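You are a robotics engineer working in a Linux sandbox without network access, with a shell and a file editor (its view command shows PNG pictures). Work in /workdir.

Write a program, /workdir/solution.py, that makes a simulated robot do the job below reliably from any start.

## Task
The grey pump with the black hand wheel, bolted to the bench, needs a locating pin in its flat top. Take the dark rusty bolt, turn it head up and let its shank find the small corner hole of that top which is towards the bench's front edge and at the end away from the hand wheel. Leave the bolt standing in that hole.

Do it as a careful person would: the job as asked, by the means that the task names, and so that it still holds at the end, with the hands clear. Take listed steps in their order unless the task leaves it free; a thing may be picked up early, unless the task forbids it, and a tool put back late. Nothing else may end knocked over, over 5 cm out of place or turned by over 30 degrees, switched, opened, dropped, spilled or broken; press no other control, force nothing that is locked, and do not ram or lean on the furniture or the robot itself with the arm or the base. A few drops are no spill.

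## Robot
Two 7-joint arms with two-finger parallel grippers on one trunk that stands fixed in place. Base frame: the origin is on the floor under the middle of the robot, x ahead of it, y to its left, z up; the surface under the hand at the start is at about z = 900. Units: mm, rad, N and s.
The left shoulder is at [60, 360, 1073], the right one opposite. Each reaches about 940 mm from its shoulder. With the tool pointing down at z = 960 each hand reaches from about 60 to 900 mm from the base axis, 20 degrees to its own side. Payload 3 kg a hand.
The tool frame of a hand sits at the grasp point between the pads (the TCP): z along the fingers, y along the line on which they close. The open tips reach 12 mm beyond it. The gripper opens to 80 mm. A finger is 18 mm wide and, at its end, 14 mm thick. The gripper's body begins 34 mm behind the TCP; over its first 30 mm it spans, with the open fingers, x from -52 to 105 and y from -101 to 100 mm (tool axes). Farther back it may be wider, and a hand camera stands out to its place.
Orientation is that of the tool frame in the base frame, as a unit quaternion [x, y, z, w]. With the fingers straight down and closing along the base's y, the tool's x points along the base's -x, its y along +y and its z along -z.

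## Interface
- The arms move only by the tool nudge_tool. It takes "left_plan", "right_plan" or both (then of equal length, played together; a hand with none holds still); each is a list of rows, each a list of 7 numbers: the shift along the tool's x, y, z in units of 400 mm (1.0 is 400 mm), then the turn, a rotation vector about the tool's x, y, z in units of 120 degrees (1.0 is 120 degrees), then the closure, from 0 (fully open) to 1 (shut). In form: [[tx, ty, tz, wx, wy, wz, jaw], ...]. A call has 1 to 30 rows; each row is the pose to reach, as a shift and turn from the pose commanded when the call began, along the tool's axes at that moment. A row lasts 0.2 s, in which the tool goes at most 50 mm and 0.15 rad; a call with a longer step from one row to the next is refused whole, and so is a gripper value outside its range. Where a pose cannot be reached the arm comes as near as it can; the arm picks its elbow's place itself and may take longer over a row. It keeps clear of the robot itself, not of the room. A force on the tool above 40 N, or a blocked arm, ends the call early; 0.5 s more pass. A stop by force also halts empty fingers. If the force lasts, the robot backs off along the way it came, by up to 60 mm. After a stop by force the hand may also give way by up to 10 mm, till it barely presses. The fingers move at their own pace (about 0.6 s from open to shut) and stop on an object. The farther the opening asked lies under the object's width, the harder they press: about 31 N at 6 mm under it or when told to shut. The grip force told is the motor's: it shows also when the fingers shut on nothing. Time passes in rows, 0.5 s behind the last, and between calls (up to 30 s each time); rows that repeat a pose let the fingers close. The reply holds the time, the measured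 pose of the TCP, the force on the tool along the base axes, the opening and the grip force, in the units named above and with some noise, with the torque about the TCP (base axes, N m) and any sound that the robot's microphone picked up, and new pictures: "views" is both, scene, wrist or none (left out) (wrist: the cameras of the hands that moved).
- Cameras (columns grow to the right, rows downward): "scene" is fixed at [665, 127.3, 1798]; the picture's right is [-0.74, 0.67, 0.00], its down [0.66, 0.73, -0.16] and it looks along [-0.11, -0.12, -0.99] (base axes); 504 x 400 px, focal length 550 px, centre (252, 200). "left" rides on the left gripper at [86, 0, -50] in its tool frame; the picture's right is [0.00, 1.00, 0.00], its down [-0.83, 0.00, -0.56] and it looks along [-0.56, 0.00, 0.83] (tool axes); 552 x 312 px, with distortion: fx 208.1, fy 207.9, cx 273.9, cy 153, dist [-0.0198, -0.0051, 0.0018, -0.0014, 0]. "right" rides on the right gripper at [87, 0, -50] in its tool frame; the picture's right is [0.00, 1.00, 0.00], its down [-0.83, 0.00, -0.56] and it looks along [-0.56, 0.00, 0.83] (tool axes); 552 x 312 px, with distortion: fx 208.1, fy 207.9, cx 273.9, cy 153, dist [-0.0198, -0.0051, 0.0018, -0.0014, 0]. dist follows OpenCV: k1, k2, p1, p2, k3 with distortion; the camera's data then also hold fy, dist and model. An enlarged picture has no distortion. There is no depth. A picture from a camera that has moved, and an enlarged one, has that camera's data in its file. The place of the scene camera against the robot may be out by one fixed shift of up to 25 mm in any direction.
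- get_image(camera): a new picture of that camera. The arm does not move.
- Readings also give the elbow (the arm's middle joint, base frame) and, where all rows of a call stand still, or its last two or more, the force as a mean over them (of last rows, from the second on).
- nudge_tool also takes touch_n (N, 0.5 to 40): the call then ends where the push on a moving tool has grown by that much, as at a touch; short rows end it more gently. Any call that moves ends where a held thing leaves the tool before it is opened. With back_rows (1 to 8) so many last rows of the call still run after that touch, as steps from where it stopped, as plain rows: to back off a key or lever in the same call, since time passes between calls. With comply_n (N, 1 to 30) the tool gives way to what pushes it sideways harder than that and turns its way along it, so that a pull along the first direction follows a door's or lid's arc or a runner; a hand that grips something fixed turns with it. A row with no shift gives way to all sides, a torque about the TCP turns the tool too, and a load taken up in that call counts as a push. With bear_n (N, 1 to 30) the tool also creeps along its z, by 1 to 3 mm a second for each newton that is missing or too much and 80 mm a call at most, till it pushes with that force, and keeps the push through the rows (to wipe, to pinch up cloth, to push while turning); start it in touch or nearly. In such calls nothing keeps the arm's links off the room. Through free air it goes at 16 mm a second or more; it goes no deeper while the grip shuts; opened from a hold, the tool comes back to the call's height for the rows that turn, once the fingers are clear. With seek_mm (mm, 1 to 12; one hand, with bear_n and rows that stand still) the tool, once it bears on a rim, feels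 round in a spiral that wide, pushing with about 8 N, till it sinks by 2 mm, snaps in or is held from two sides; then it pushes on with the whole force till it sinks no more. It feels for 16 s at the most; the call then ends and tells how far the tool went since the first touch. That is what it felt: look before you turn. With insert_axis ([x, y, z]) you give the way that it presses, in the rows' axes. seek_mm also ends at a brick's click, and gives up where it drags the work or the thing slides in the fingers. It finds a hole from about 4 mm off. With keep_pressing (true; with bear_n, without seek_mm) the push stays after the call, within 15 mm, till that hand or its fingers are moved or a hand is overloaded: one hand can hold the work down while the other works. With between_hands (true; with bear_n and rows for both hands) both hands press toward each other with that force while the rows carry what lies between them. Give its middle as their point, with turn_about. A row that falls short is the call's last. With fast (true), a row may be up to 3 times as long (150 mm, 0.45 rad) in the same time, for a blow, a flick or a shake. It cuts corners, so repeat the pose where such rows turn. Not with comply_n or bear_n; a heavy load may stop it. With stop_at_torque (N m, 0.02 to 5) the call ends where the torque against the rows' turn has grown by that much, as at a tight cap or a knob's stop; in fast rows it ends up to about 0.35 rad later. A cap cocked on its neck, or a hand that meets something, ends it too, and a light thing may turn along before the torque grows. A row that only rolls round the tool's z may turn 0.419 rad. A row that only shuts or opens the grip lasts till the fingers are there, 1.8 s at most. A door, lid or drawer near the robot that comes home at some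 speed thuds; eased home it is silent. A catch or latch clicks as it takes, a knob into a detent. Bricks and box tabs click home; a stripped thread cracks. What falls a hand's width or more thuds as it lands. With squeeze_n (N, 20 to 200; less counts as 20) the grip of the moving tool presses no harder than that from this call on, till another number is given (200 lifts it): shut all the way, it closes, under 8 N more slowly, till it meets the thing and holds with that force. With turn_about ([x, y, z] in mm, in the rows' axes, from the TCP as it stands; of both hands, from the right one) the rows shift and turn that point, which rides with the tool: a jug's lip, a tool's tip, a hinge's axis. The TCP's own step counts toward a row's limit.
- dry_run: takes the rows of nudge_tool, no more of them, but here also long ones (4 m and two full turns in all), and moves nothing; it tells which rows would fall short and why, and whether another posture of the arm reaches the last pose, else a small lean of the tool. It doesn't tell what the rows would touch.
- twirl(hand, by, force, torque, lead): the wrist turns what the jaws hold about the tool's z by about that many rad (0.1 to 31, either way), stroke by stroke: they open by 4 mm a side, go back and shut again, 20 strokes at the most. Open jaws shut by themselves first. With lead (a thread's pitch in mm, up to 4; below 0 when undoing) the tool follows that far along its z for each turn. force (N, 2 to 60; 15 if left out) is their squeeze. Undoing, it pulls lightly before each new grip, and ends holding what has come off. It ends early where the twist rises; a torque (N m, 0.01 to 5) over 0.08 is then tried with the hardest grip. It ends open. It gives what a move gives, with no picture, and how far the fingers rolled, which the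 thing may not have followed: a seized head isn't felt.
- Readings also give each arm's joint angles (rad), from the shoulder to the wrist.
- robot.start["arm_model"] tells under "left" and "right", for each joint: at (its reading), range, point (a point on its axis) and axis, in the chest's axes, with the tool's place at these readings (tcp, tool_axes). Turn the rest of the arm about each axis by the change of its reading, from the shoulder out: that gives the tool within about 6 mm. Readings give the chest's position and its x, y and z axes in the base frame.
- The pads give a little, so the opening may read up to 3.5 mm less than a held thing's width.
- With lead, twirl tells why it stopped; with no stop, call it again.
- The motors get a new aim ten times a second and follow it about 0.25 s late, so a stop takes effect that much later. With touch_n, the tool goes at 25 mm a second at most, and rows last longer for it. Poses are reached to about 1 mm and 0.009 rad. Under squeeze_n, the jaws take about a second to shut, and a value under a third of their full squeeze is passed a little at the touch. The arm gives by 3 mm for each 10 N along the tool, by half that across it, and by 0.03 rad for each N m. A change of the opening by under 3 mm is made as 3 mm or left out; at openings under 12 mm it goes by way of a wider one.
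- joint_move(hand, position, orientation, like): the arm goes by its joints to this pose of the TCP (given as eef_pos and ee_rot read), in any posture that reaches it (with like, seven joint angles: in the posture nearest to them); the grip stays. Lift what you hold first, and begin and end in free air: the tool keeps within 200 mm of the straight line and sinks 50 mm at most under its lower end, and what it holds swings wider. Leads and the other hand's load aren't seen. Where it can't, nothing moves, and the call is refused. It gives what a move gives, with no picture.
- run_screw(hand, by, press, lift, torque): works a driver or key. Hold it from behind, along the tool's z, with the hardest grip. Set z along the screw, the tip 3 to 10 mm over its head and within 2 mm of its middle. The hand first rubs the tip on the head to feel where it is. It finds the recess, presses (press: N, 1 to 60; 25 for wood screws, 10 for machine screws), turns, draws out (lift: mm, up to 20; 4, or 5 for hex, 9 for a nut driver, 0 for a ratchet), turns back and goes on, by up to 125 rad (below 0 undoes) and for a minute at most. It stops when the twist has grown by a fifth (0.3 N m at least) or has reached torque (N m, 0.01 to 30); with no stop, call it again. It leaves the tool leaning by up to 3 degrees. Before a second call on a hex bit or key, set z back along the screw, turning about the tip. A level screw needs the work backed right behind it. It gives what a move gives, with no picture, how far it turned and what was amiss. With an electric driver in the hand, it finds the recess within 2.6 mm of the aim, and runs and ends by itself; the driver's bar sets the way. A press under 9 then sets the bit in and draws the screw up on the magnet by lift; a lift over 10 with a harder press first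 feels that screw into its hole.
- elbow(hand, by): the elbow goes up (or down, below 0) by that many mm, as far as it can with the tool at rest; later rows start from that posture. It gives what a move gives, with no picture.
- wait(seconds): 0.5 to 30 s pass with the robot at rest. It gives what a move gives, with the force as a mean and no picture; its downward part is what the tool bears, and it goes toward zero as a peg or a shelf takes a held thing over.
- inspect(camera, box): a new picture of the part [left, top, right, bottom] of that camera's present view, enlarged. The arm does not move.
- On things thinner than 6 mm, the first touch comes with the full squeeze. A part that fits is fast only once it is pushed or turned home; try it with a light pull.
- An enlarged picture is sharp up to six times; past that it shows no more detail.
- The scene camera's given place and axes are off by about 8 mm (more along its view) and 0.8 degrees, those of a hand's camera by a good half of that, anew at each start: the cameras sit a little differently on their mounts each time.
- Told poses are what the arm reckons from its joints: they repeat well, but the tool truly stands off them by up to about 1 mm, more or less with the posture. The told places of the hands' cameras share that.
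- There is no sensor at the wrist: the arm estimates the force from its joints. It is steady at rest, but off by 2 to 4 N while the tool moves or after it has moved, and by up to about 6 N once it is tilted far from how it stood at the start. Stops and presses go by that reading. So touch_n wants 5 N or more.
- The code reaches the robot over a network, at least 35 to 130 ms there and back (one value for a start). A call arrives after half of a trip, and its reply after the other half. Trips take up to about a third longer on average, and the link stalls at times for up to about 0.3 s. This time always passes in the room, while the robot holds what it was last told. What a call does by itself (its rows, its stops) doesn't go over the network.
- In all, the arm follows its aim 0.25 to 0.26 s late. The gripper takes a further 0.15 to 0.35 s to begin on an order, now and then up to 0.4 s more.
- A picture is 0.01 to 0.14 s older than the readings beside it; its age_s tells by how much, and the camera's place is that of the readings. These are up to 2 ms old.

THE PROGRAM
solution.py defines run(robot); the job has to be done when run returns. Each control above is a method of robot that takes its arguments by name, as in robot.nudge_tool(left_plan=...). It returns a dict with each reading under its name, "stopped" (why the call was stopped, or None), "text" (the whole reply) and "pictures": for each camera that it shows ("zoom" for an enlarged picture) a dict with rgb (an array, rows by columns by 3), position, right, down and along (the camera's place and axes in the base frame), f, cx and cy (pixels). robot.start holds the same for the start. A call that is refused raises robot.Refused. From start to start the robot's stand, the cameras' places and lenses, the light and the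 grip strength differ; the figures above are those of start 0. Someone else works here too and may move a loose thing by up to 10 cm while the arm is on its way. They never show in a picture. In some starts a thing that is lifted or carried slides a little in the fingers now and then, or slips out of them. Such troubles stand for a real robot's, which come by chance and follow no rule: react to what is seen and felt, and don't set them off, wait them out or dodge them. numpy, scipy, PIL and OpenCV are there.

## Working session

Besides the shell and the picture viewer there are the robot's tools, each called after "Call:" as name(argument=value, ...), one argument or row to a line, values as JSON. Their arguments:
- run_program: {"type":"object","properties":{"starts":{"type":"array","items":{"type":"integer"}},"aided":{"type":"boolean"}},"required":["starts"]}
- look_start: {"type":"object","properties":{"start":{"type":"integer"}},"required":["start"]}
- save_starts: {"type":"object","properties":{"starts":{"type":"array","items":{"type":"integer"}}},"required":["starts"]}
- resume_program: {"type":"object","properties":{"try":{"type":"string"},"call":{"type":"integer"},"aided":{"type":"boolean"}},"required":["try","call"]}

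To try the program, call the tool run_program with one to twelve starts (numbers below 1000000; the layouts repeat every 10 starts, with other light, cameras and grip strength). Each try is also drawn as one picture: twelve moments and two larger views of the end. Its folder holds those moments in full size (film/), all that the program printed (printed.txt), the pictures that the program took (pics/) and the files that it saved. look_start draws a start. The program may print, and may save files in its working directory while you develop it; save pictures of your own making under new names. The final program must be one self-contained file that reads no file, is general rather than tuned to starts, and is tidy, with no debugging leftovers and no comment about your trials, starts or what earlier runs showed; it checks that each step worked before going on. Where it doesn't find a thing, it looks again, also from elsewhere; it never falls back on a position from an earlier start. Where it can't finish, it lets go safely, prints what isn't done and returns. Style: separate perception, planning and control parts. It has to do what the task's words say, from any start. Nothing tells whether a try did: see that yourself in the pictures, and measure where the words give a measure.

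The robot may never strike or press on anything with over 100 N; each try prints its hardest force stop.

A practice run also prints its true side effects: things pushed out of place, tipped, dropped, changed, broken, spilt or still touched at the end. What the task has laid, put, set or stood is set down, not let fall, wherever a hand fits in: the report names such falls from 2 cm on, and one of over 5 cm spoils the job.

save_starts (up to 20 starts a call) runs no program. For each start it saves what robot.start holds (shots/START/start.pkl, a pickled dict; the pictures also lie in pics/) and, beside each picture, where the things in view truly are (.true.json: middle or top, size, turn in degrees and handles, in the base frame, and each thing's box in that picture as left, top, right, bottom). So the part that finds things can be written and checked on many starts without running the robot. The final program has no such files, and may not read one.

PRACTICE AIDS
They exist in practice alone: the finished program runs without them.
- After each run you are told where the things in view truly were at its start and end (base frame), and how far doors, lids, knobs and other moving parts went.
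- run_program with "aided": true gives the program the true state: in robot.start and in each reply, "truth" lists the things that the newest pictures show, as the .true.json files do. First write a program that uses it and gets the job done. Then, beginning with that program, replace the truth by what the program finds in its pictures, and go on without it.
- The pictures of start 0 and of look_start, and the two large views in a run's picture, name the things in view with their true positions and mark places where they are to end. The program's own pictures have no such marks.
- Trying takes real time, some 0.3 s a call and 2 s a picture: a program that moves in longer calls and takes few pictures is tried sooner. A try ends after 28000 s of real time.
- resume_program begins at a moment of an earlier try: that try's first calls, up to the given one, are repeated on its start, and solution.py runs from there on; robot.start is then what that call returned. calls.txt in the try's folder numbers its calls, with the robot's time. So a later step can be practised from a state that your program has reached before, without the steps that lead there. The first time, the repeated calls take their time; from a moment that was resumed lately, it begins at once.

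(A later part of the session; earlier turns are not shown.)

Call:
run_program(
  starts=[154,255,356,457,558,659,760,861,962,1063,21164,731265],
)

```text
start 154: the program ran to its end; ended at 70 s after 42 calls; force stops 0; side effects: none; picture: runs/018_start154/film.png
truly, at the start (base frame, mm): rusty bolt middle [766.0, -115.0, 904.0], turned -97.0 degrees; front right bolt hole top [768.0, 106.0, 970.0], turned -90.0 degrees; middle pump plunger middle [790.0, 160.0, 991.0], slid to 3.5 (shut -4.0, open 4.0); left pump plunger middle [790.0, 190.0, 987.0], slid to -0.0 (shut -4.0, open 4.0); worn oil seal middle [790.0, 190.0, 984.0], turned -90.0 degrees; worn oil seal middle [790.0, 160.0, 984.0], turned -40.0 degrees; worn oil seal middle [790.0, 130.0, 984.0], turned 10.0 degrees; right pump plunger middle [790.0, 130.0, 984.0], slid to -3.5 (shut -4.0, open 4.0); water seal middle [680.0, -281.0, 902.0], turned 10.0 degrees; pump hand wheel middle [790.0, 246.0, 948.0], turned to 0.0 degrees (shut 0.0, open 360.0); valve plug middle [710.0, 370.0, 951.0], turned -90.0 degrees; scuffed brass spacer middle [701.0, -250.0, 904.0], turned -70.0 degrees; water seal middle [699.0, -292.0, 902.0], turned -50.0 degrees; large o-ring middle [669.0, -136.0, 901.0], turned 20.0 degrees; oil seal middle [720.0, -223.0, 902.0], turned -90.0 degrees; valve plug middle [710.0, 400.0, 951.0], turned -90.0 degrees
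truly, at the end (base frame, mm): rusty bolt middle [768.0, 106.0, 990.0], turned 165.0 degrees; front right bolt hole top [768.0, 106.0, 970.0], turned -90.0 degrees; small o-ring middle [736.0, -76.0, 902.0], turned 0.0 degrees; small o-ring middle [750.0, -76.0, 901.0], turned -30.0 degrees; small o-ring middle [735.0, -84.0, 901.0], turned -90.0 degrees; back-up washer middle [735.0, -132.0, 902.0], turned -56.0 degrees; back-up washer middle [729.0, -134.0, 902.0], turned -73.0 degrees; back-up washer middle [721.0, -133.0, 901.0], turned -90.0 degrees; large o-ring middle [686.0, -115.0, 901.0], turned 0.0 degrees; large o-ring middle [677.0, -113.0, 902.0], turned -70.0 degrees; torn carton flap middle [764.0, -176.0, 907.0], turned to -0.0 degrees (shut 0.0, open 120.0); large o-ring middle [669.0, -136.0, 901.0], turned 20.0 degrees; hex key middle [680.0, 35.0, 902.0], turned -10.0 degrees; oil seal middle [743.0, -218.0, 902.0], turned -82.0 degrees; torn carton middle [843.0, -192.0, 907.0], turned -90.0 degrees; oil seal middle [720.0, -223.0, 902.0], turned -90.0 degrees
truly, parts that move: middle pump plunger slides from -4 (shut) to 4 (open) mm: 3.5 at the start, 3.5 to 3.5 on the way, 3.5 at the end; left pump plunger slides from -4 (shut) to 4 (open) mm: -0 at the start, -0 to -0 on the way, -0 at the end; right pump plunger slides from -4 (shut) to 4 (open) mm: -3.5 at the start, -3.5 to -3.5 on the way, -3.5 at the end; pump hand wheel turns from 0 (shut) to 360 (open) degrees: 0 at the start, 0 to 0 on the way, 0 at the end; torn carton flap turns from 0 (shut) to 120 (open) degrees: -0 at the start, -0 to -0 on the way, -0 at the end
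Done: the bolt stands head up in the pump's front corner hole.

start 255: the program ran to its end; ended at 69 s after 43 calls; force stops 0; side effects: none; picture: runs/018_start255/film.png
truly, at the start (base frame, mm): rusty bolt middle [716.0, -115.0, 904.0], turned -97.0 degrees; front right bolt hole top [718.0, 106.0, 970.0], turned -90.0 degrees; valve plug middle [660.0, 370.0, 951.0], turned -90.0 degrees; valve plug middle [660.0, 400.0, 951.0], turned -90.0 degrees; left pump plunger middle [740.0, 190.0, 987.0], slid to -0.0 (shut -4.0, open 4.0); valve plug middle [660.0, 430.0, 951.0], turned -90.0 degrees; worn oil seal middle [740.0, 190.0, 984.0], turned -90.0 degrees; middle pump plunger middle [740.0, 160.0, 991.0], slid to 3.5 (shut -4.0, open 4.0); worn oil seal middle [740.0, 160.0, 984.0], turned -40.0 degrees; pump hand wheel middle [740.0, 246.0, 948.0], turned to 0.0 degrees (shut 0.0, open 360.0); brass pump head middle [660.0, 400.0, 924.0], turned -90.0 degrees; scuffed brass spacer middle [651.0, -250.0, 904.0], turned -70.0 degrees; water seal middle [630.0, -281.0, 902.0], turned 10.0 degrees; large o-ring middle [619.0, -136.0, 901.0], turned 20.0 degrees; oil seal middle [670.0, -223.0, 902.0], turned -90.0 degrees; water seal middle [649.0, -292.0, 902.0], turned -50.0 degrees
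truly, at the end (base frame, mm): rusty bolt middle [718.0, 106.0, 990.0], turned 166.0 degrees; front right bolt hole top [718.0, 106.0, 970.0], turned -90.0 degrees; small o-ring middle [686.0, -75.0, 902.0], turned 0.0 degrees; small o-ring middle [700.0, -76.0, 901.0], turned -30.0 degrees; small o-ring middle [685.0, -84.0, 901.0], turned -90.0 degrees; back-up washer middle [685.0, -132.0, 902.0], turned -56.0 degrees; back-up washer middle [679.0, -134.0, 902.0], turned -73.0 degrees; back-up washer middle [671.0, -133.0, 901.0], turned -90.0 degrees; large o-ring middle [636.0, -115.0, 901.0], turned 0.0 degrees; large o-ring middle [627.0, -113.0, 902.0], turned -70.0 degrees; torn carton flap middle [714.0, -176.0, 907.0], turned to -0.0 degrees (shut 0.0, open 120.0); large o-ring middle [619.0, -136.0, 901.0], turned 20.0 degrees; hex key middle [630.0, 35.0, 902.0], turned -10.0 degrees; oil seal middle [693.0, -218.0, 902.0], turned -82.0 degrees; torn carton middle [793.0, -192.0, 907.0], turned -90.0 degrees; oil seal middle [670.0, -223.0, 902.0], turned -90.0 degrees
truly, parts that move: left pump plunger slides from -4 (shut) to 4 (open) mm: -0 at the start, -0 to -0 on the way, -0 at the end; middle pump plunger slides from -4 (shut) to 4 (open) mm: 3.5 at the start, 3.5 to 3.5 on the way, 3.5 at the end; pump hand wheel turns from 0 (shut) to 360 (open) degrees: 0 at the start, 0 to 0 on the way, 0 at the end; right pump plunger slides from -4 (shut) to 4 (open) mm: -3.5 at the start, -3.5 to -3.5 on the way, -3.5 at the end; torn carton flap turns from 0 (shut) to 120 (open) degrees: -0 at the start, -0 to -0 on the way, -0 at the end
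Done: the bolt stands head up in the pump's front corner hole.

start 356: the program ran to its end; ended at 69 s after 43 calls; force stops 0; side effects: none; picture: runs/018_start356/film.png
truly, at the start (base frame, mm): rusty bolt middle [716.0, -65.0, 904.0], turned -97.0 degrees; front right bolt hole top [718.0, 156.0, 970.0], turned -90.0 degrees; scuffed brass spacer middle [651.0, -200.0, 904.0], turned -70.0 degrees; oil seal middle [670.0, -173.0, 902.0], turned -90.0 degrees; oil seal middle [685.0, -192.0, 902.0], turned -60.0 degrees; oil seal middle [693.0, -168.0, 902.0], turned -82.0 degrees; left pump plunger middle [740.0, 240.0, 987.0], slid to -0.0 (shut -4.0, open 4.0); torn carton flap middle [714.0, -126.0, 907.0], turned to -0.0 degrees (shut 0.0, open 120.0); clean brass spacer middle [678.0, -227.0, 904.0], turned -12.0 degrees; worn oil seal middle [740.0, 240.0, 984.0], turned -90.0 degrees; middle pump plunger middle [740.0, 210.0, 991.0], slid to 3.5 (shut -4.0, open 4.0); water seal middle [630.0, -231.0, 902.0], turned 10.0 degrees; water seal middle [649.0, -242.0, 902.0], turned -50.0 degrees; clean brass spacer middle [703.0, -237.0, 904.0], turned -11.0 degrees; water seal middle [675.0, -253.0, 902.0], turned -90.0 degrees; worn oil seal middle [740.0, 210.0, 984.0], turned -40.0 degrees
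truly, at the end (base frame, mm): rusty bolt middle [718.0, 156.0, 990.0], turned 162.0 degrees; front right bolt hole top [718.0, 156.0, 970.0], turned -90.0 degrees; small o-ring middle [686.0, -25.0, 902.0], turned 0.0 degrees; small o-ring middle [700.0, -26.0, 901.0], turned -30.0 degrees; small o-ring middle [685.0, -34.0, 901.0], turned -90.0 degrees; back-up washer middle [685.0, -82.0, 902.0], turned -56.0 degrees; back-up washer middle [679.0, -84.0, 902.0], turned -73.0 degrees; back-up washer middle [671.0, -83.0, 901.0], turned -90.0 degrees; large o-ring middle [636.0, -65.0, 901.0], turned 0.0 degrees; large o-ring middle [627.0, -63.0, 902.0], turned -70.0 degrees; torn carton flap middle [714.0, -126.0, 907.0], turned to -0.0 degrees (shut 0.0, open 120.0); large o-ring middle [619.0, -86.0, 901.0], turned 20.0 degrees; hex key middle [630.0, 85.0, 902.0], turned -10.0 degrees; oil seal middle [693.0, -168.0, 902.0], turned -82.0 degrees; torn carton middle [793.0, -142.0, 907.0], turned -90.0 degrees; oil seal middle [670.0, -173.0, 902.0], turned -90.0 degrees
truly, parts that move: left pump plunger slides from -4 (shut) to 4 (open) mm: -0 at the start, -0 to -0 on the way, -0 at the end; torn carton flap turns from 0 (shut) to 120 (open) degrees: -0 at the start, -0 to -0 on the way, -0 at the end; middle pump plunger slides from -4 (shut) to 4 (open) mm: 3.5 at the start, 3.5 to 3.5 on the way, 3.5 at the end; right pump plunger slides from -4 (shut) to 4 (open) mm: -3.5 at the start, -3.5 to -3.5 on the way, -3.5 at the end; pump hand wheel turns from 0 (shut) to 360 (open) degrees: 0 at the start, 0 to 0 on the way, 0 at the end
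Done: the bolt stands head up in the pump's front corner hole.

start 457: the program ran to its end; ended at 70 s after 42 calls; force stops 0; side effects: none; picture: runs/018_start457/film.png
truly, at the start (base frame, mm): rusty bolt middle [766.0, -115.0, 904.0], turned -97.0 degrees; front right bolt hole top [768.0, 106.0, 970.0], turned -90.0 degrees; scuffed brass spacer middle [701.0, -250.0, 904.0], turned -70.0 degrees; water seal middle [680.0, -281.0, 902.0], turned 10.0 degrees; water seal middle [699.0, -292.0, 902.0], turned -50.0 degrees; oil seal middle [720.0, -223.0, 902.0], turned -90.0 degrees; clean brass spacer middle [728.0, -277.0, 904.0], turned -12.0 degrees; oil seal middle [735.0, -242.0, 902.0], turned -60.0 degrees; large o-ring middle [669.0, -136.0, 901.0], turned 20.0 degrees; oil seal middle [743.0, -218.0, 902.0], turned -82.0 degrees; water seal middle [725.0, -303.0, 902.0], turned -90.0 degrees; large o-ring middle [677.0, -113.0, 902.0], turned -70.0 degrees; clean brass spacer middle [753.0, -287.0, 904.0], turned -11.0 degrees; large o-ring middle [686.0, -115.0, 901.0], turned 0.0 degrees; torn carton flap middle [764.0, -176.0, 907.0], turned to -0.0 degrees (shut 0.0, open 120.0); back-up washer middle [721.0, -133.0, 901.0], turned -90.0 degrees
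truly, at the end (base frame, mm): rusty bolt middle [768.0, 106.0, 990.0], turned 166.0 degrees; front right bolt hole top [768.0, 106.0, 970.0], turned -90.0 degrees; small o-ring middle [736.0, -76.0, 902.0], turned 0.0 degrees; small o-ring middle [750.0, -76.0, 901.0], turned -30.0 degrees; small o-ring middle [735.0, -84.0, 901.0], turned -90.0 degrees; back-up washer middle [735.0, -132.0, 902.0], turned -56.0 degrees; back-up washer middle [729.0, -134.0, 902.0], turned -73.0 degrees; back-up washer middle [721.0, -133.0, 901.0], turned -90.0 degrees; large o-ring middle [686.0, -115.0, 901.0], turned 0.0 degrees; large o-ring middle [677.0, -113.0, 902.0], turned -70.0 degrees; torn carton flap middle [764.0, -176.0, 907.0], turned to -0.0 degrees (shut 0.0, open 120.0); large o-ring middle [669.0, -136.0, 901.0], turned 20.0 degrees; hex key middle [680.0, 35.0, 902.0], turned -10.0 degrees; oil seal middle [743.0, -218.0, 902.0], turned -82.0 degrees; torn carton middle [843.0, -192.0, 907.0], turned -90.0 degrees; oil seal middle [720.0, -223.0, 902.0], turned -90.0 degrees
truly, parts that move: torn carton flap turns from 0 (shut) to 120 (open) degrees: -0 at the start, -0 to -0 on the way, -0 at the end; right pump plunger slides from -4 (shut) to 4 (open) mm: -3.5 at the start, -3.5 to -3.5 on the way, -3.5 at the end; middle pump plunger slides from -4 (shut) to 4 (open) mm: 3.5 at the start, 3.5 to 3.5 on the way, 3.5 at the end; left pump plunger slides from -4 (shut) to 4 (open) mm: -0 at the start, -0 to -0 on the way, -0 at the end; pump hand wheel turns from 0 (shut) to 360 (open) degrees: 0 at the start, 0 to 0 on the way, 0 at the end
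Done: the bolt stands head up in the pump's front corner hole.

start 558: the program ran to its end; ended at 66 s after 42 calls; force stops 0; side effects: none; picture: runs/018_start558/film.png
truly, at the start (base frame, mm): rusty bolt middle [716.0, -115.0, 904.0], turned -97.0 degrees; front right bolt hole top [718.0, 106.0, 970.0], turned -90.0 degrees; water seal middle [630.0, -281.0, 902.0], turned 10.0 degrees; scuffed brass spacer middle [651.0, -250.0, 904.0], turned -70.0 degrees; water seal middle [649.0, -292.0, 902.0], turned -50.0 degrees; valve plug middle [660.0, 370.0, 951.0], turned -90.0 degrees; left pump plunger middle [740.0, 190.0, 987.0], slid to -0.0 (shut -4.0, open 4.0); oil seal middle [670.0, -223.0, 902.0], turned -90.0 degrees; clean brass spacer middle [678.0, -277.0, 904.0], turned -12.0 degrees; water seal middle [675.0, -303.0, 902.0], turned -90.0 degrees; valve plug middle [660.0, 400.0, 951.0], turned -90.0 degrees; large o-ring middle [619.0, -136.0, 901.0], turned 20.0 degrees; worn oil seal middle [740.0, 190.0, 984.0], turned -90.0 degrees; middle pump plunger middle [740.0, 160.0, 991.0], slid to 3.5 (shut -4.0, open 4.0); oil seal middle [685.0, -242.0, 902.0], turned -60.0 degrees; worn oil seal middle [740.0, 160.0, 984.0], turned -40.0 degrees
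truly, at the end (base frame, mm): rusty bolt middle [718.0, 106.0, 990.0], turned 164.0 degrees; front right bolt hole top [718.0, 106.0, 970.0], turned -90.0 degrees; small o-ring middle [686.0, -75.0, 902.0], turned 0.0 degrees; small o-ring middle [700.0, -76.0, 901.0], turned -30.0 degrees; small o-ring middle [685.0, -84.0, 901.0], turned -90.0 degrees; back-up washer middle [685.0, -132.0, 902.0], turned -56.0 degrees; back-up washer middle [679.0, -134.0, 902.0], turned -73.0 degrees; back-up washer middle [671.0, -133.0, 901.0], turned -90.0 degrees; large o-ring middle [636.0, -115.0, 901.0], turned 0.0 degrees; large o-ring middle [627.0, -113.0, 902.0], turned -70.0 degrees; torn carton flap middle [714.0, -176.0, 907.0], turned to -0.0 degrees (shut 0.0, open 120.0); large o-ring middle [619.0, -136.0, 901.0], turned 20.0 degrees; hex key middle [630.0, 35.0, 902.0], turned -10.0 degrees; oil seal middle [693.0, -218.0, 902.0], turned -82.0 degrees; torn carton middle [793.0, -192.0, 907.0], turned -90.0 degrees; oil seal middle [670.0, -223.0, 902.0], turned -90.0 degrees
truly, parts that move: left pump plunger slides from -4 (shut) to 4 (open) mm: -0 at the start, -0 to -0 on the way, -0 at the end; middle pump plunger slides from -4 (shut) to 4 (open) mm: 3.5 at the start, 3.5 to 3.5 on the way, 3.5 at the end; right pump plunger slides from -4 (shut) to 4 (open) mm: -3.5 at the start, -3.5 to -3.5 on the way, -3.5 at the end; pump hand wheel turns from 0 (shut) to 360 (open) degrees: 0 at the start, 0 to 0 on the way, 0 at the end; torn carton flap turns from 0 (shut) to 120 (open) degrees: -0 at the start, -0 to -0 on the way, -0 at the end
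Done: the bolt stands head up in the pump's front corner hole.

start 659: the program ran to its end; ended at 63 s after 39 calls; force stops 0; side effects: none; picture: runs/018_start659/film.png
truly, at the start (base frame, mm): rusty bolt middle [716.0, -65.0, 904.0], turned -97.0 degrees; front right bolt hole top [718.0, 156.0, 970.0], turned -90.0 degrees; water seal middle [630.0, -231.0, 902.0], turned 10.0 degrees; water seal middle [649.0, -242.0, 902.0], turned -50.0 degrees; scuffed brass spacer middle [651.0, -200.0, 904.0], turned -70.0 degrees; water seal middle [675.0, -253.0, 902.0], turned -90.0 degrees; clean brass spacer middle [678.0, -227.0, 904.0], turned -12.0 degrees; oil seal middle [670.0, -173.0, 902.0], turned -90.0 degrees; oil seal middle [685.0, -192.0, 902.0], turned -60.0 degrees; clean brass spacer middle [703.0, -237.0, 904.0], turned -11.0 degrees; oil seal middle [693.0, -168.0, 902.0], turned -82.0 degrees; middle pump plunger middle [740.0, 210.0, 991.0], slid to 3.5 (shut -4.0, open 4.0); left pump plunger middle [740.0, 240.0, 987.0], slid to -0.0 (shut -4.0, open 4.0); worn oil seal middle [740.0, 210.0, 984.0], turned -40.0 degrees; worn oil seal middle [740.0, 240.0, 984.0], turned -90.0 degrees; large o-ring middle [619.0, -86.0, 901.0], turned 20.0 degrees
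truly, at the end (base frame, mm): rusty bolt middle [718.0, 156.0, 990.0], turned 165.0 degrees; front right bolt hole top [718.0, 156.0, 970.0], turned -90.0 degrees; small o-ring middle [686.0, -25.0, 902.0], turned 0.0 degrees; small o-ring middle [700.0, -26.0, 901.0], turned -30.0 degrees; small o-ring middle [685.0, -34.0, 901.0], turned -90.0 degrees; back-up washer middle [685.0, -82.0, 902.0], turned -56.0 degrees; back-up washer middle [679.0, -84.0, 902.0], turned -73.0 degrees; back-up washer middle [671.0, -83.0, 901.0], turned -90.0 degrees; large o-ring middle [636.0, -65.0, 901.0], turned 0.0 degrees; large o-ring middle [627.0, -63.0, 902.0], turned -70.0 degrees; torn carton flap middle [714.0, -126.0, 907.0], turned to -0.0 degrees (shut 0.0, open 120.0); large o-ring middle [619.0, -86.0, 901.0], turned 20.0 degrees; hex key middle [630.0, 85.0, 902.0], turned -10.0 degrees; oil seal middle [693.0, -168.0, 902.0], turned -82.0 degrees; torn carton middle [793.0, -142.0, 907.0], turned -90.0 degrees; oil seal middle [670.0, -173.0, 902.0], turned -90.0 degrees
truly, parts that move: middle pump plunger slides from -4 (shut) to 4 (open) mm: 3.5 at the start, 3.5 to 3.5 on the way, 3.5 at the end; left pump plunger slides from -4 (shut) to 4 (open) mm: -0 at the start, -0 to -0 on the way, -0 at the end; torn carton flap turns from 0 (shut) to 120 (open) degrees: -0 at the start, -0 to -0 on the way, -0 at the end; right pump plunger slides from -4 (shut) to 4 (open) mm: -3.5 at the start, -3.5 to -3.5 on the way, -3.5 at the end; pump hand wheel turns from 0 (shut) to 360 (open) degrees: 0 at the start, 0 to 0 on the way, 0 at the end
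Done: the bolt stands head up in the pump's front corner hole.

start 760: the program ran to its end; ended at 65 s after 39 calls; force stops 0; side effects: none; picture: runs/018_start760/film.png
truly, at the start (base frame, mm): rusty bolt middle [716.0, -65.0, 904.0], turned -97.0 degrees; front right bolt hole top [718.0, 156.0, 970.0], turned -90.0 degrees; left pump plunger middle [740.0, 240.0, 987.0], slid to -0.0 (shut -4.0, open 4.0); worn oil seal middle [740.0, 240.0, 984.0], turned -90.0 degrees; middle pump plunger middle [740.0, 210.0, 991.0], slid to 3.5 (shut -4.0, open 4.0); worn oil seal middle [740.0, 210.0, 984.0], turned -40.0 degrees; valve plug middle [660.0, 420.0, 951.0], turned -90.0 degrees; worn oil seal middle [740.0, 180.0, 984.0], turned 10.0 degrees; right pump plunger middle [740.0, 180.0, 984.0], slid to -3.5 (shut -4.0, open 4.0); valve plug middle [660.0, 450.0, 951.0], turned -90.0 degrees; pump hand wheel middle [740.0, 296.0, 948.0], turned to 0.0 degrees (shut 0.0, open 360.0); valve plug middle [660.0, 480.0, 951.0], turned -90.0 degrees; large o-ring middle [619.0, -86.0, 901.0], turned 20.0 degrees; scuffed brass spacer middle [651.0, -200.0, 904.0], turned -70.0 degrees; large o-ring middle [627.0, -63.0, 902.0], turned -70.0 degrees; water seal middle [630.0, -231.0, 902.0], turned 10.0 degrees
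truly, at the end (base frame, mm): rusty bolt middle [718.0, 156.0, 990.0], turned 166.0 degrees; front right bolt hole top [718.0, 156.0, 970.0], turned -90.0 degrees; small o-ring middle [686.0, -25.0, 902.0], turned 0.0 degrees; small o-ring middle [700.0, -26.0, 901.0], turned -30.0 degrees; small o-ring middle [685.0, -34.0, 901.0], turned -90.0 degrees; back-up washer middle [685.0, -82.0, 902.0], turned -56.0 degrees; back-up washer middle [679.0, -84.0, 902.0], turned -73.0 degrees; back-up washer middle [671.0, -83.0, 901.0], turned -90.0 degrees; large o-ring middle [636.0, -65.0, 901.0], turned 0.0 degrees; large o-ring middle [627.0, -63.0, 902.0], turned -70.0 degrees; torn carton flap middle [714.0, -126.0, 907.0], turned to -0.0 degrees (shut 0.0, open 120.0); large o-ring middle [619.0, -86.0, 901.0], turned 20.0 degrees; hex key middle [630.0, 85.0, 902.0], turned -10.0 degrees; oil seal middle [693.0, -168.0, 902.0], turned -82.0 degrees; torn carton middle [793.0, -142.0, 907.0], turned -90.0 degrees; oil seal middle [670.0, -173.0, 902.0], turned -90.0 degrees
truly, parts that move: left pump plunger slides from -4 (shut) to 4 (open) mm: -0 at the start, -0 to -0 on the way, -0 at the end; middle pump plunger slides from -4 (shut) to 4 (open) mm: 3.5 at the start, 3.5 to 3.5 on the way, 3.5 at the end; right pump plunger slides from -4 (shut) to 4 (open) mm: -3.5 at the start, -3.5 to -3.5 on the way, -3.5 at the end; pump hand wheel turns from 0 (shut) to 360 (open) degrees: 0 at the start, 0 to 0 on the way, 0 at the end; torn carton flap turns from 0 (shut) to 120 (open) degrees: -0 at the start, -0 to -0 on the way, -0 at the end
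Done: the bolt stands head up in the pump's front corner hole.

start 861: the program ran to its end; ended at 68 s after 40 calls; force stops 0; side effects: none; picture: runs/018_start861/film.png
truly, at the start (base frame, mm): rusty bolt middle [766.0, -115.0, 904.0], turned -97.0 degrees; front right bolt hole top [768.0, 106.0, 970.0], turned -90.0 degrees; left pump plunger middle [790.0, 190.0, 987.0], slid to -0.0 (shut -4.0, open 4.0); worn oil seal middle [790.0, 190.0, 984.0], turned -90.0 degrees; middle pump plunger middle [790.0, 160.0, 991.0], slid to 3.5 (shut -4.0, open 4.0); worn oil seal middle [790.0, 160.0, 984.0], turned -40.0 degrees; worn oil seal middle [790.0, 130.0, 984.0], turned 10.0 degrees; right pump plunger middle [790.0, 130.0, 984.0], slid to -3.5 (shut -4.0, open 4.0); valve plug middle [710.0, 370.0, 951.0], turned -90.0 degrees; pump hand wheel middle [790.0, 246.0, 948.0], turned to 0.0 degrees (shut 0.0, open 360.0); valve plug middle [710.0, 400.0, 951.0], turned -90.0 degrees; valve plug middle [710.0, 430.0, 951.0], turned -90.0 degrees; brass pump head middle [710.0, 400.0, 924.0], turned -90.0 degrees; large o-ring middle [669.0, -136.0, 901.0], turned 20.0 degrees; scuffed brass spacer middle [701.0, -250.0, 904.0], turned -70.0 degrees; water seal middle [680.0, -281.0, 902.0], turned 10.0 degrees
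truly, at the end (base frame, mm): rusty bolt middle [768.0, 106.0, 990.0], turned 165.0 degrees; front right bolt hole top [768.0, 106.0, 970.0], turned -90.0 degrees; small o-ring middle [736.0, -76.0, 902.0], turned 0.0 degrees; small o-ring middle [750.0, -76.0, 901.0], turned -30.0 degrees; small o-ring middle [735.0, -84.0, 901.0], turned -90.0 degrees; back-up washer middle [735.0, -132.0, 902.0], turned -56.0 degrees; back-up washer middle [729.0, -134.0, 902.0], turned -73.0 degrees; back-up washer middle [721.0, -133.0, 901.0], turned -90.0 degrees; large o-ring middle [686.0, -115.0, 901.0], turned 0.0 degrees; large o-ring middle [677.0, -113.0, 902.0], turned -70.0 degrees; torn carton flap middle [764.0, -176.0, 907.0], turned to -0.0 degrees (shut 0.0, open 120.0); large o-ring middle [669.0, -136.0, 901.0], turned 20.0 degrees; hex key middle [680.0, 35.0, 902.0], turned -10.0 degrees; oil seal middle [743.0, -218.0, 902.0], turned -82.0 degrees; torn carton middle [843.0, -192.0, 907.0], turned -90.0 degrees; oil seal middle [720.0, -223.0, 902.0], turned -90.0 degrees
truly, parts that move: left pump plunger slides from -4 (shut) to 4 (open) mm: -0 at the start, -0 to -0 on the way, -0 at the end; middle pump plunger slides from -4 (shut) to 4 (open) mm: 3.5 at the start, 3.5 to 3.5 on the way, 3.5 at the end; right pump plunger slides from -4 (shut) to 4 (open) mm: -3.5 at the start, -3.5 to -3.5 on the way, -3.5 at the end; pump hand wheel turns from 0 (shut) to 360 (open) degrees: 0 at the start, 0 to 0 on the way, 0 at the end; torn carton flap turns from 0 (shut) to 120 (open) degrees: -0 at the start, -0 to -0 on the way, -0 at the end
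Done: the bolt stands head up in the pump's front corner hole.

start 962: the program ran to its end; ended at 64 s after 39 calls; force stops 0; side effects: none; picture: runs/018_start962/film.png
truly, at the start (base frame, mm): rusty bolt middle [716.0, -115.0, 904.0], turned -97.0 degrees; front right bolt hole top [718.0, 106.0, 970.0], turned -90.0 degrees; left pump plunger middle [740.0, 190.0, 987.0], slid to -0.0 (shut -4.0, open 4.0); worn oil seal middle [740.0, 190.0, 984.0], turned -90.0 degrees; valve plug middle [660.0, 370.0, 951.0], turned -90.0 degrees; middle pump plunger middle [740.0, 160.0, 991.0], slid to 3.5 (shut -4.0, open 4.0); worn oil seal middle [740.0, 160.0, 984.0], turned -40.0 degrees; valve plug middle [660.0, 400.0, 951.0], turned -90.0 degrees; pump hand wheel middle [740.0, 246.0, 948.0], turned to 0.0 degrees (shut 0.0, open 360.0); worn oil seal middle [740.0, 130.0, 984.0], turned 10.0 degrees; right pump plunger middle [740.0, 130.0, 984.0], slid to -3.5 (shut -4.0, open 4.0); valve plug middle [660.0, 430.0, 951.0], turned -90.0 degrees; brass pump head middle [660.0, 400.0, 924.0], turned -90.0 degrees; hex key middle [630.0, 35.0, 902.0], turned -10.0 degrees; large o-ring middle [619.0, -136.0, 901.0], turned 20.0 degrees; mesh basket middle [900.0, 385.0, 946.0], turned -90.0 degrees
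truly, at the end (base frame, mm): rusty bolt middle [718.0, 106.0, 990.0], turned 165.0 degrees; front right bolt hole top [718.0, 106.0, 970.0], turned -90.0 degrees; small o-ring middle [686.0, -75.0, 902.0], turned 0.0 degrees; small o-ring middle [700.0, -76.0, 901.0], turned -30.0 degrees; small o-ring middle [685.0, -84.0, 901.0], turned -90.0 degrees; back-up washer middle [685.0, -132.0, 902.0], turned -56.0 degrees; back-up washer middle [679.0, -134.0, 902.0], turned -73.0 degrees; back-up washer middle [671.0, -133.0, 901.0], turned -90.0 degrees; large o-ring middle [636.0, -115.0, 901.0], turned 0.0 degrees; large o-ring middle [627.0, -113.0, 902.0], turned -70.0 degrees; torn carton flap middle [714.0, -176.0, 907.0], turned to -0.0 degrees (shut 0.0, open 120.0); large o-ring middle [619.0, -136.0, 901.0], turned 20.0 degrees; hex key middle [630.0, 35.0, 902.0], turned -10.0 degrees; oil seal middle [693.0, -218.0, 902.0], turned -82.0 degrees; torn carton middle [793.0, -192.0, 907.0], turned -90.0 degrees; oil seal middle [670.0, -223.0, 902.0], turned -90.0 degrees
truly, parts that move: left pump plunger slides from -4 (shut) to 4 (open) mm: -0 at the start, -0 to -0 on the way, -0 at the end; middle pump plunger slides from -4 (shut) to 4 (open) mm: 3.5 at the start, 3.5 to 3.5 on the way, 3.5 at the end; pump hand wheel turns from 0 (shut) to 360 (open) degrees: 0 at the start, 0 to 0 on the way, 0 at the end; right pump plunger slides from -4 (shut) to 4 (open) mm: -3.5 at the start, -3.5 to -3.5 on the way, -3.5 at the end; torn carton flap turns from 0 (shut) to 120 (open) degrees: -0 at the start, -0 to -0 on the way, -0 at the end
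Done: the bolt stands head up in the pump's front corner hole.

start 1063: the program ran to its end; ended at 74 s after 46 calls; force stops 0; side effects: none; picture: runs/018_start1063/film.png
truly, at the start (base frame, mm): rusty bolt middle [716.0, -65.0, 904.0], turned -97.0 degrees; front right bolt hole top [718.0, 156.0, 970.0], turned -90.0 degrees; water seal middle [630.0, -231.0, 902.0], turned 10.0 degrees; water seal middle [649.0, -242.0, 902.0], turned -50.0 degrees; valve plug middle [660.0, 420.0, 951.0], turned -90.0 degrees; left pump plunger middle [740.0, 240.0, 987.0], slid to -0.0 (shut -4.0, open 4.0); scuffed brass spacer middle [651.0, -200.0, 904.0], turned -70.0 degrees; worn oil seal middle [740.0, 240.0, 984.0], turned -90.0 degrees; water seal middle [675.0, -253.0, 902.0], turned -90.0 degrees; middle pump plunger middle [740.0, 210.0, 991.0], slid to 3.5 (shut -4.0, open 4.0); clean brass spacer middle [678.0, -227.0, 904.0], turned -12.0 degrees; worn oil seal middle [740.0, 210.0, 984.0], turned -40.0 degrees; clean brass spacer middle [703.0, -237.0, 904.0], turned -11.0 degrees; oil seal middle [685.0, -192.0, 902.0], turned -60.0 degrees; valve plug middle [660.0, 450.0, 951.0], turned -90.0 degrees; oil seal middle [670.0, -173.0, 902.0], turned -90.0 degrees
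truly, at the end (base frame, mm): rusty bolt middle [718.0, 156.0, 990.0], turned 165.0 degrees; front right bolt hole top [718.0, 156.0, 970.0], turned -90.0 degrees; small o-ring middle [686.0, -25.0, 902.0], turned 0.0 degrees; small o-ring middle [700.0, -26.0, 901.0], turned -30.0 degrees; small o-ring middle [685.0, -34.0, 901.0], turned -90.0 degrees; back-up washer middle [685.0, -82.0, 902.0], turned -56.0 degrees; back-up washer middle [679.0, -84.0, 902.0], turned -73.0 degrees; back-up washer middle [671.0, -83.0, 901.0], turned -90.0 degrees; large o-ring middle [636.0, -65.0, 901.0], turned 0.0 degrees; large o-ring middle [627.0, -63.0, 902.0], turned -70.0 degrees; torn carton flap middle [714.0, -126.0, 907.0], turned to -0.0 degrees (shut 0.0, open 120.0); large o-ring middle [619.0, -86.0, 901.0], turned 20.0 degrees; hex key middle [630.0, 85.0, 902.0], turned -10.0 degrees; oil seal middle [693.0, -168.0, 902.0], turned -82.0 degrees; torn carton middle [793.0, -142.0, 907.0], turned -90.0 degrees; oil seal middle [670.0, -173.0, 902.0], turned -90.0 degrees
truly, parts that move: left pump plunger slides from -4 (shut) to 4 (open) mm: -0 at the start, -0 to -0 on the way, -0 at the end; middle pump plunger slides from -4 (shut) to 4 (open) mm: 3.5 at the start, 3.5 to 3.5 on the way, 3.5 at the end; right pump plunger slides from -4 (shut) to 4 (open) mm: -3.5 at the start, -3.5 to -3.5 on the way, -3.5 at the end; pump hand wheel turns from 0 (shut) to 360 (open) degrees: 0 at the start, 0 to 0 on the way, 0 at the end; torn carton flap turns from 0 (shut) to 120 (open) degrees: -0 at the start, -0 to -0 on the way, -0 at the end
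Done: the bolt stands head up in the pump's front corner hole.

start 21164: the program ran to its end; ended at 69 s after 43 calls; force stops 0; side effects: none; picture: runs/018_start21164/film.png
truly, at the start (base frame, mm): rusty bolt middle [766.0, -115.0, 904.0], turned -97.0 degrees; front right bolt hole top [768.0, 106.0, 970.0], turned -90.0 degrees; water seal middle [680.0, -281.0, 902.0], turned 10.0 degrees; scuffed brass spacer middle [701.0, -250.0, 904.0], turned -70.0 degrees; water seal middle [699.0, -292.0, 902.0], turned -50.0 degrees; large o-ring middle [669.0, -136.0, 901.0], turned 20.0 degrees; oil seal middle [720.0, -223.0, 902.0], turned -90.0 degrees; valve plug middle [710.0, 370.0, 951.0], turned -90.0 degrees; clean brass spacer middle [728.0, -277.0, 904.0], turned -12.0 degrees; water seal middle [725.0, -303.0, 902.0], turned -90.0 degrees; large o-ring middle [677.0, -113.0, 902.0], turned -70.0 degrees; oil seal middle [735.0, -242.0, 902.0], turned -60.0 degrees; large o-ring middle [686.0, -115.0, 901.0], turned 0.0 degrees; valve plug middle [710.0, 400.0, 951.0], turned -90.0 degrees; left pump plunger middle [790.0, 190.0, 987.0], slid to -0.0 (shut -4.0, open 4.0); oil seal middle [743.0, -218.0, 902.0], turned -82.0 degrees
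truly, at the end (base frame, mm): rusty bolt middle [768.0, 106.0, 990.0], turned 165.0 degrees; front right bolt hole top [768.0, 106.0, 970.0], turned -90.0 degrees; small o-ring middle [736.0, -76.0, 902.0], turned 0.0 degrees; small o-ring middle [750.0, -76.0, 901.0], turned -30.0 degrees; small o-ring middle [735.0, -84.0, 901.0], turned -90.0 degrees; back-up washer middle [735.0, -132.0, 902.0], turned -56.0 degrees; back-up washer middle [729.0, -134.0, 902.0], turned -73.0 degrees; back-up washer middle [721.0, -133.0, 901.0], turned -90.0 degrees; large o-ring middle [686.0, -115.0, 901.0], turned 0.0 degrees; large o-ring middle [677.0, -113.0, 902.0], turned -70.0 degrees; torn carton flap middle [764.0, -176.0, 907.0], turned to -0.0 degrees (shut 0.0, open 120.0); large o-ring middle [669.0, -136.0, 901.0], turned 20.0 degrees; hex key middle [680.0, 35.0, 902.0], turned -10.0 degrees; oil seal middle [743.0, -218.0, 902.0], turned -82.0 degrees; torn carton middle [843.0, -192.0, 907.0], turned -90.0 degrees; oil seal middle [720.0, -223.0, 902.0], turned -90.0 degrees
truly, parts that move: left pump plunger slides from -4 (shut) to 4 (open) mm: -0 at the start, -0 to -0 on the way, -0 at the end; right pump plunger slides from -4 (shut) to 4 (open) mm: -3.5 at the start, -3.5 to -3.5 on the way, -3.5 at the end; middle pump plunger slides from -4 (shut) to 4 (open) mm: 3.5 at the start, 3.5 to 3.5 on the way, 3.5 at the end; pump hand wheel turns from 0 (shut) to 360 (open) degrees: 0 at the start, 0 to 0 on the way, 0 at the end; torn carton flap turns from 0 (shut) to 120 (open) degrees: -0 at the start, -0 to -0 on the way, -0 at the end
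Done: the bolt stands head up in the pump's front corner hole.

start 731265: the program ran to its end; ended at 70 s after 43 calls; force stops 0; side effects: none; picture: runs/018_start731265/film.png
truly, at the start (base frame, mm): rusty bolt middle [716.0, -115.0, 904.0], turned -97.0 degrees; front right bolt hole top [718.0, 106.0, 970.0], turned -90.0 degrees; valve plug middle [660.0, 370.0, 951.0], turned -90.0 degrees; valve plug middle [660.0, 400.0, 951.0], turned -90.0 degrees; left pump plunger middle [740.0, 190.0, 987.0], slid to -0.0 (shut -4.0, open 4.0); worn oil seal middle [740.0, 190.0, 984.0], turned -90.0 degrees; scuffed brass spacer middle [651.0, -250.0, 904.0], turned -70.0 degrees; middle pump plunger middle [740.0, 160.0, 991.0], slid to 3.5 (shut -4.0, open 4.0); water seal middle [630.0, -281.0, 902.0], turned 10.0 degrees; valve plug middle [660.0, 430.0, 951.0], turned -90.0 degrees; oil seal middle [670.0, -223.0, 902.0], turned -90.0 degrees; water seal middle [649.0, -292.0, 902.0], turned -50.0 degrees; worn oil seal middle [740.0, 160.0, 984.0], turned -40.0 degrees; clean brass spacer middle [678.0, -277.0, 904.0], turned -12.0 degrees; oil seal middle [685.0, -242.0, 902.0], turned -60.0 degrees; oil seal middle [693.0, -218.0, 902.0], turned -82.0 degrees
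truly, at the end (base frame, mm): rusty bolt middle [718.0, 106.0, 990.0], turned 165.0 degrees; front right bolt hole top [718.0, 106.0, 970.0], turned -90.0 degrees; small o-ring middle [686.0, -75.0, 902.0], turned 0.0 degrees; small o-ring middle [700.0, -76.0, 901.0], turned -30.0 degrees; small o-ring middle [685.0, -84.0, 901.0], turned -90.0 degrees; back-up washer middle [685.0, -132.0, 902.0], turned -56.0 degrees; back-up washer middle [679.0, -134.0, 902.0], turned -73.0 degrees; back-up washer middle [671.0, -133.0, 901.0], turned -90.0 degrees; large o-ring middle [636.0, -115.0, 901.0], turned 0.0 degrees; large o-ring middle [627.0, -113.0, 902.0], turned -70.0 degrees; torn carton flap middle [714.0, -176.0, 907.0], turned to -0.0 degrees (shut 0.0, open 120.0); large o-ring middle [619.0, -136.0, 901.0], turned 20.0 degrees; hex key middle [630.0, 35.0, 902.0], turned -10.0 degrees; oil seal middle [693.0, -218.0, 902.0], turned -82.0 degrees; torn carton middle [793.0, -192.0, 907.0], turned -90.0 degrees; oil seal middle [670.0, -223.0, 902.0], turned -90.0 degrees
truly, parts that move: left pump plunger slides from -4 (shut) to 4 (open) mm: -0 at the start, -0 to -0 on the way, -0 at the end; middle pump plunger slides from -4 (shut) to 4 (open) mm: 3.5 at the start, 3.5 to 3.5 on the way, 3.5 at the end; torn carton flap turns from 0 (shut) to 120 (open) degrees: -0 at the start, -0 to -0 on the way, -0 at the end; right pump plunger slides from -4 (shut) to 4 (open) mm: -3.5 at the start, -3.5 to -3.5 on the way, -3.5 at the end; pump hand wheel turns from 0 (shut) to 360 (open) degrees: 0 at the start, 0 to 0 on the way, 0 at the end
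Done: the bolt stands head up in the pump's front corner hole.
```

View /workdir/runs/018_start1063/film.png

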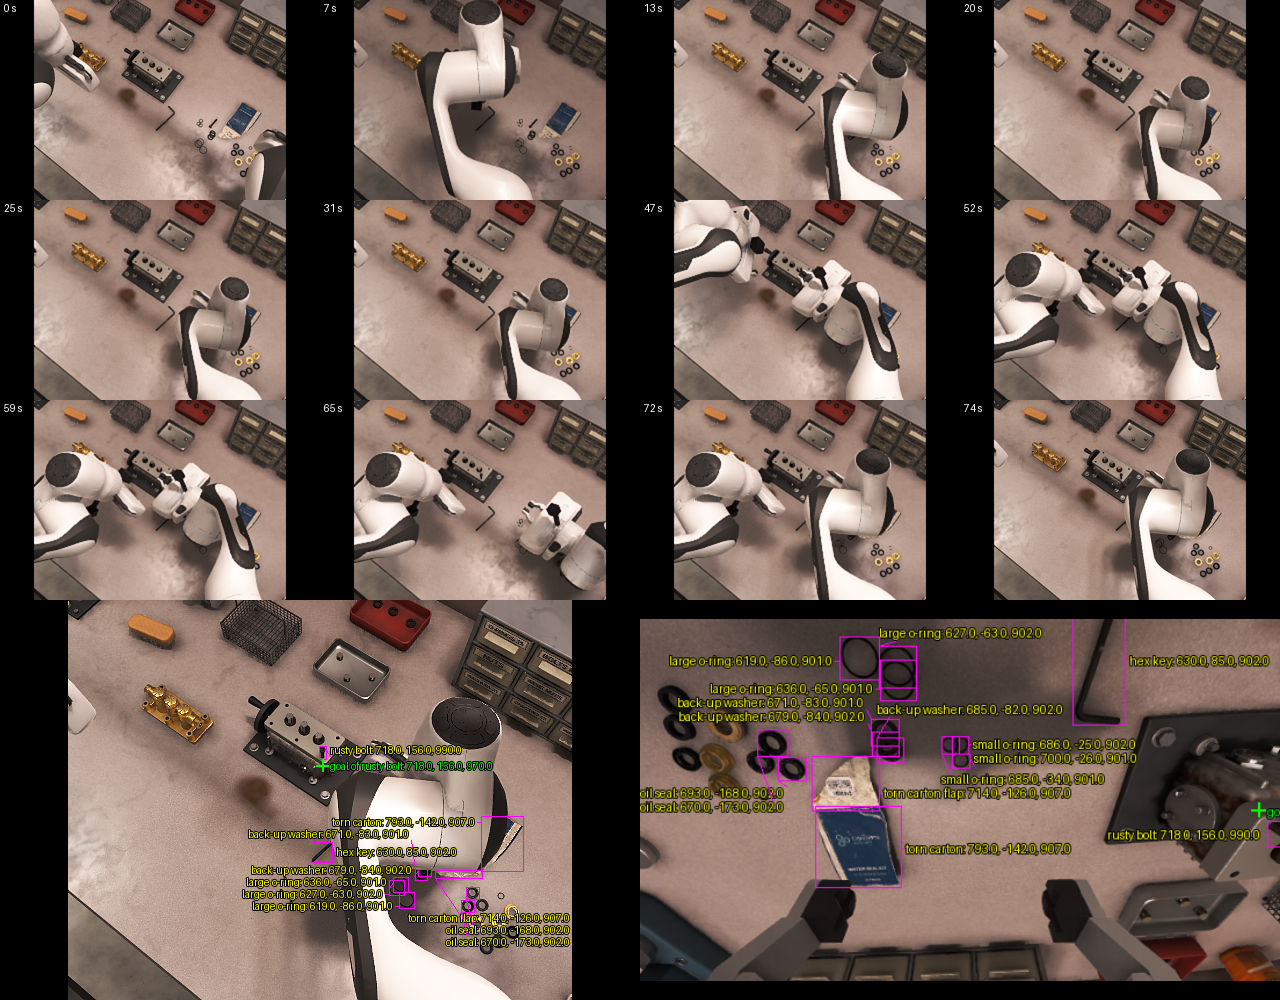

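```bash
cd /workdir && cut -c1-150 runs/018_start1063/calls.txt | head -50; ls runs/018_start1063/pics | tail -12; grep -l -E "seek_mm" runs/018_*/calls.txt
```

```text
1 1.6 s nudge_tool
2 3.4 s nudge_tool
3 3.5 s inspect
4 7.3 s nudge_tool
5 7.4 s get_image
6 7.7 s inspect
7 10.0 s nudge_tool
8 10.1 s get_image
9 11.2 s inspect
10 13.3 s nudge_tool
11 17.1 s nudge_tool
12 17.2 s inspect
13 19.7 s nudge_tool
14 19.8 s inspect
15 21.3 s nudge_tool
16 23.7 s nudge_tool
17 23.8 s inspect
18 25.5 s nudge_tool
19 27.6 s nudge_tool
20 27.7 s inspect
21 29.2 s nudge_tool
22 31.3 s nudge_tool
23 31.4 s inspect
24 33.3 s nudge_tool
25 35.1 s nudge_tool
26 36.2 s nudge_tool
27 40.6 s nudge_tool
28 42.6 s nudge_tool
29 44.1 s nudge_tool
30 46.9 s nudge_tool
31 47.0 s inspect
32 47.6 s inspect
33 49.9 s nudge_tool
34 50.0 s inspect
35 50.6 s inspect
36 52.4 s nudge_tool
37 54.8 s nudge_tool
38 58.5 s nudge_tool
39 60.5 s nudge_tool
40 62.1 s nudge_tool
41 63.3 s nudge_tool
42 64.9 s nudge_tool
43 69.3 s nudge_tool
44 71.7 s nudge_tool
45 71.8 s inspect
46 74.0 s nudge_tool
028_zoom.json
028_zoom.png
038_zoom.json
038_zoom.png
039_zoom.json
039_zoom.png
041_zoom.json
041_zoom.png
042_zoom.json
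042_zoom.png
056_zoom.json
056_zoom.png
```

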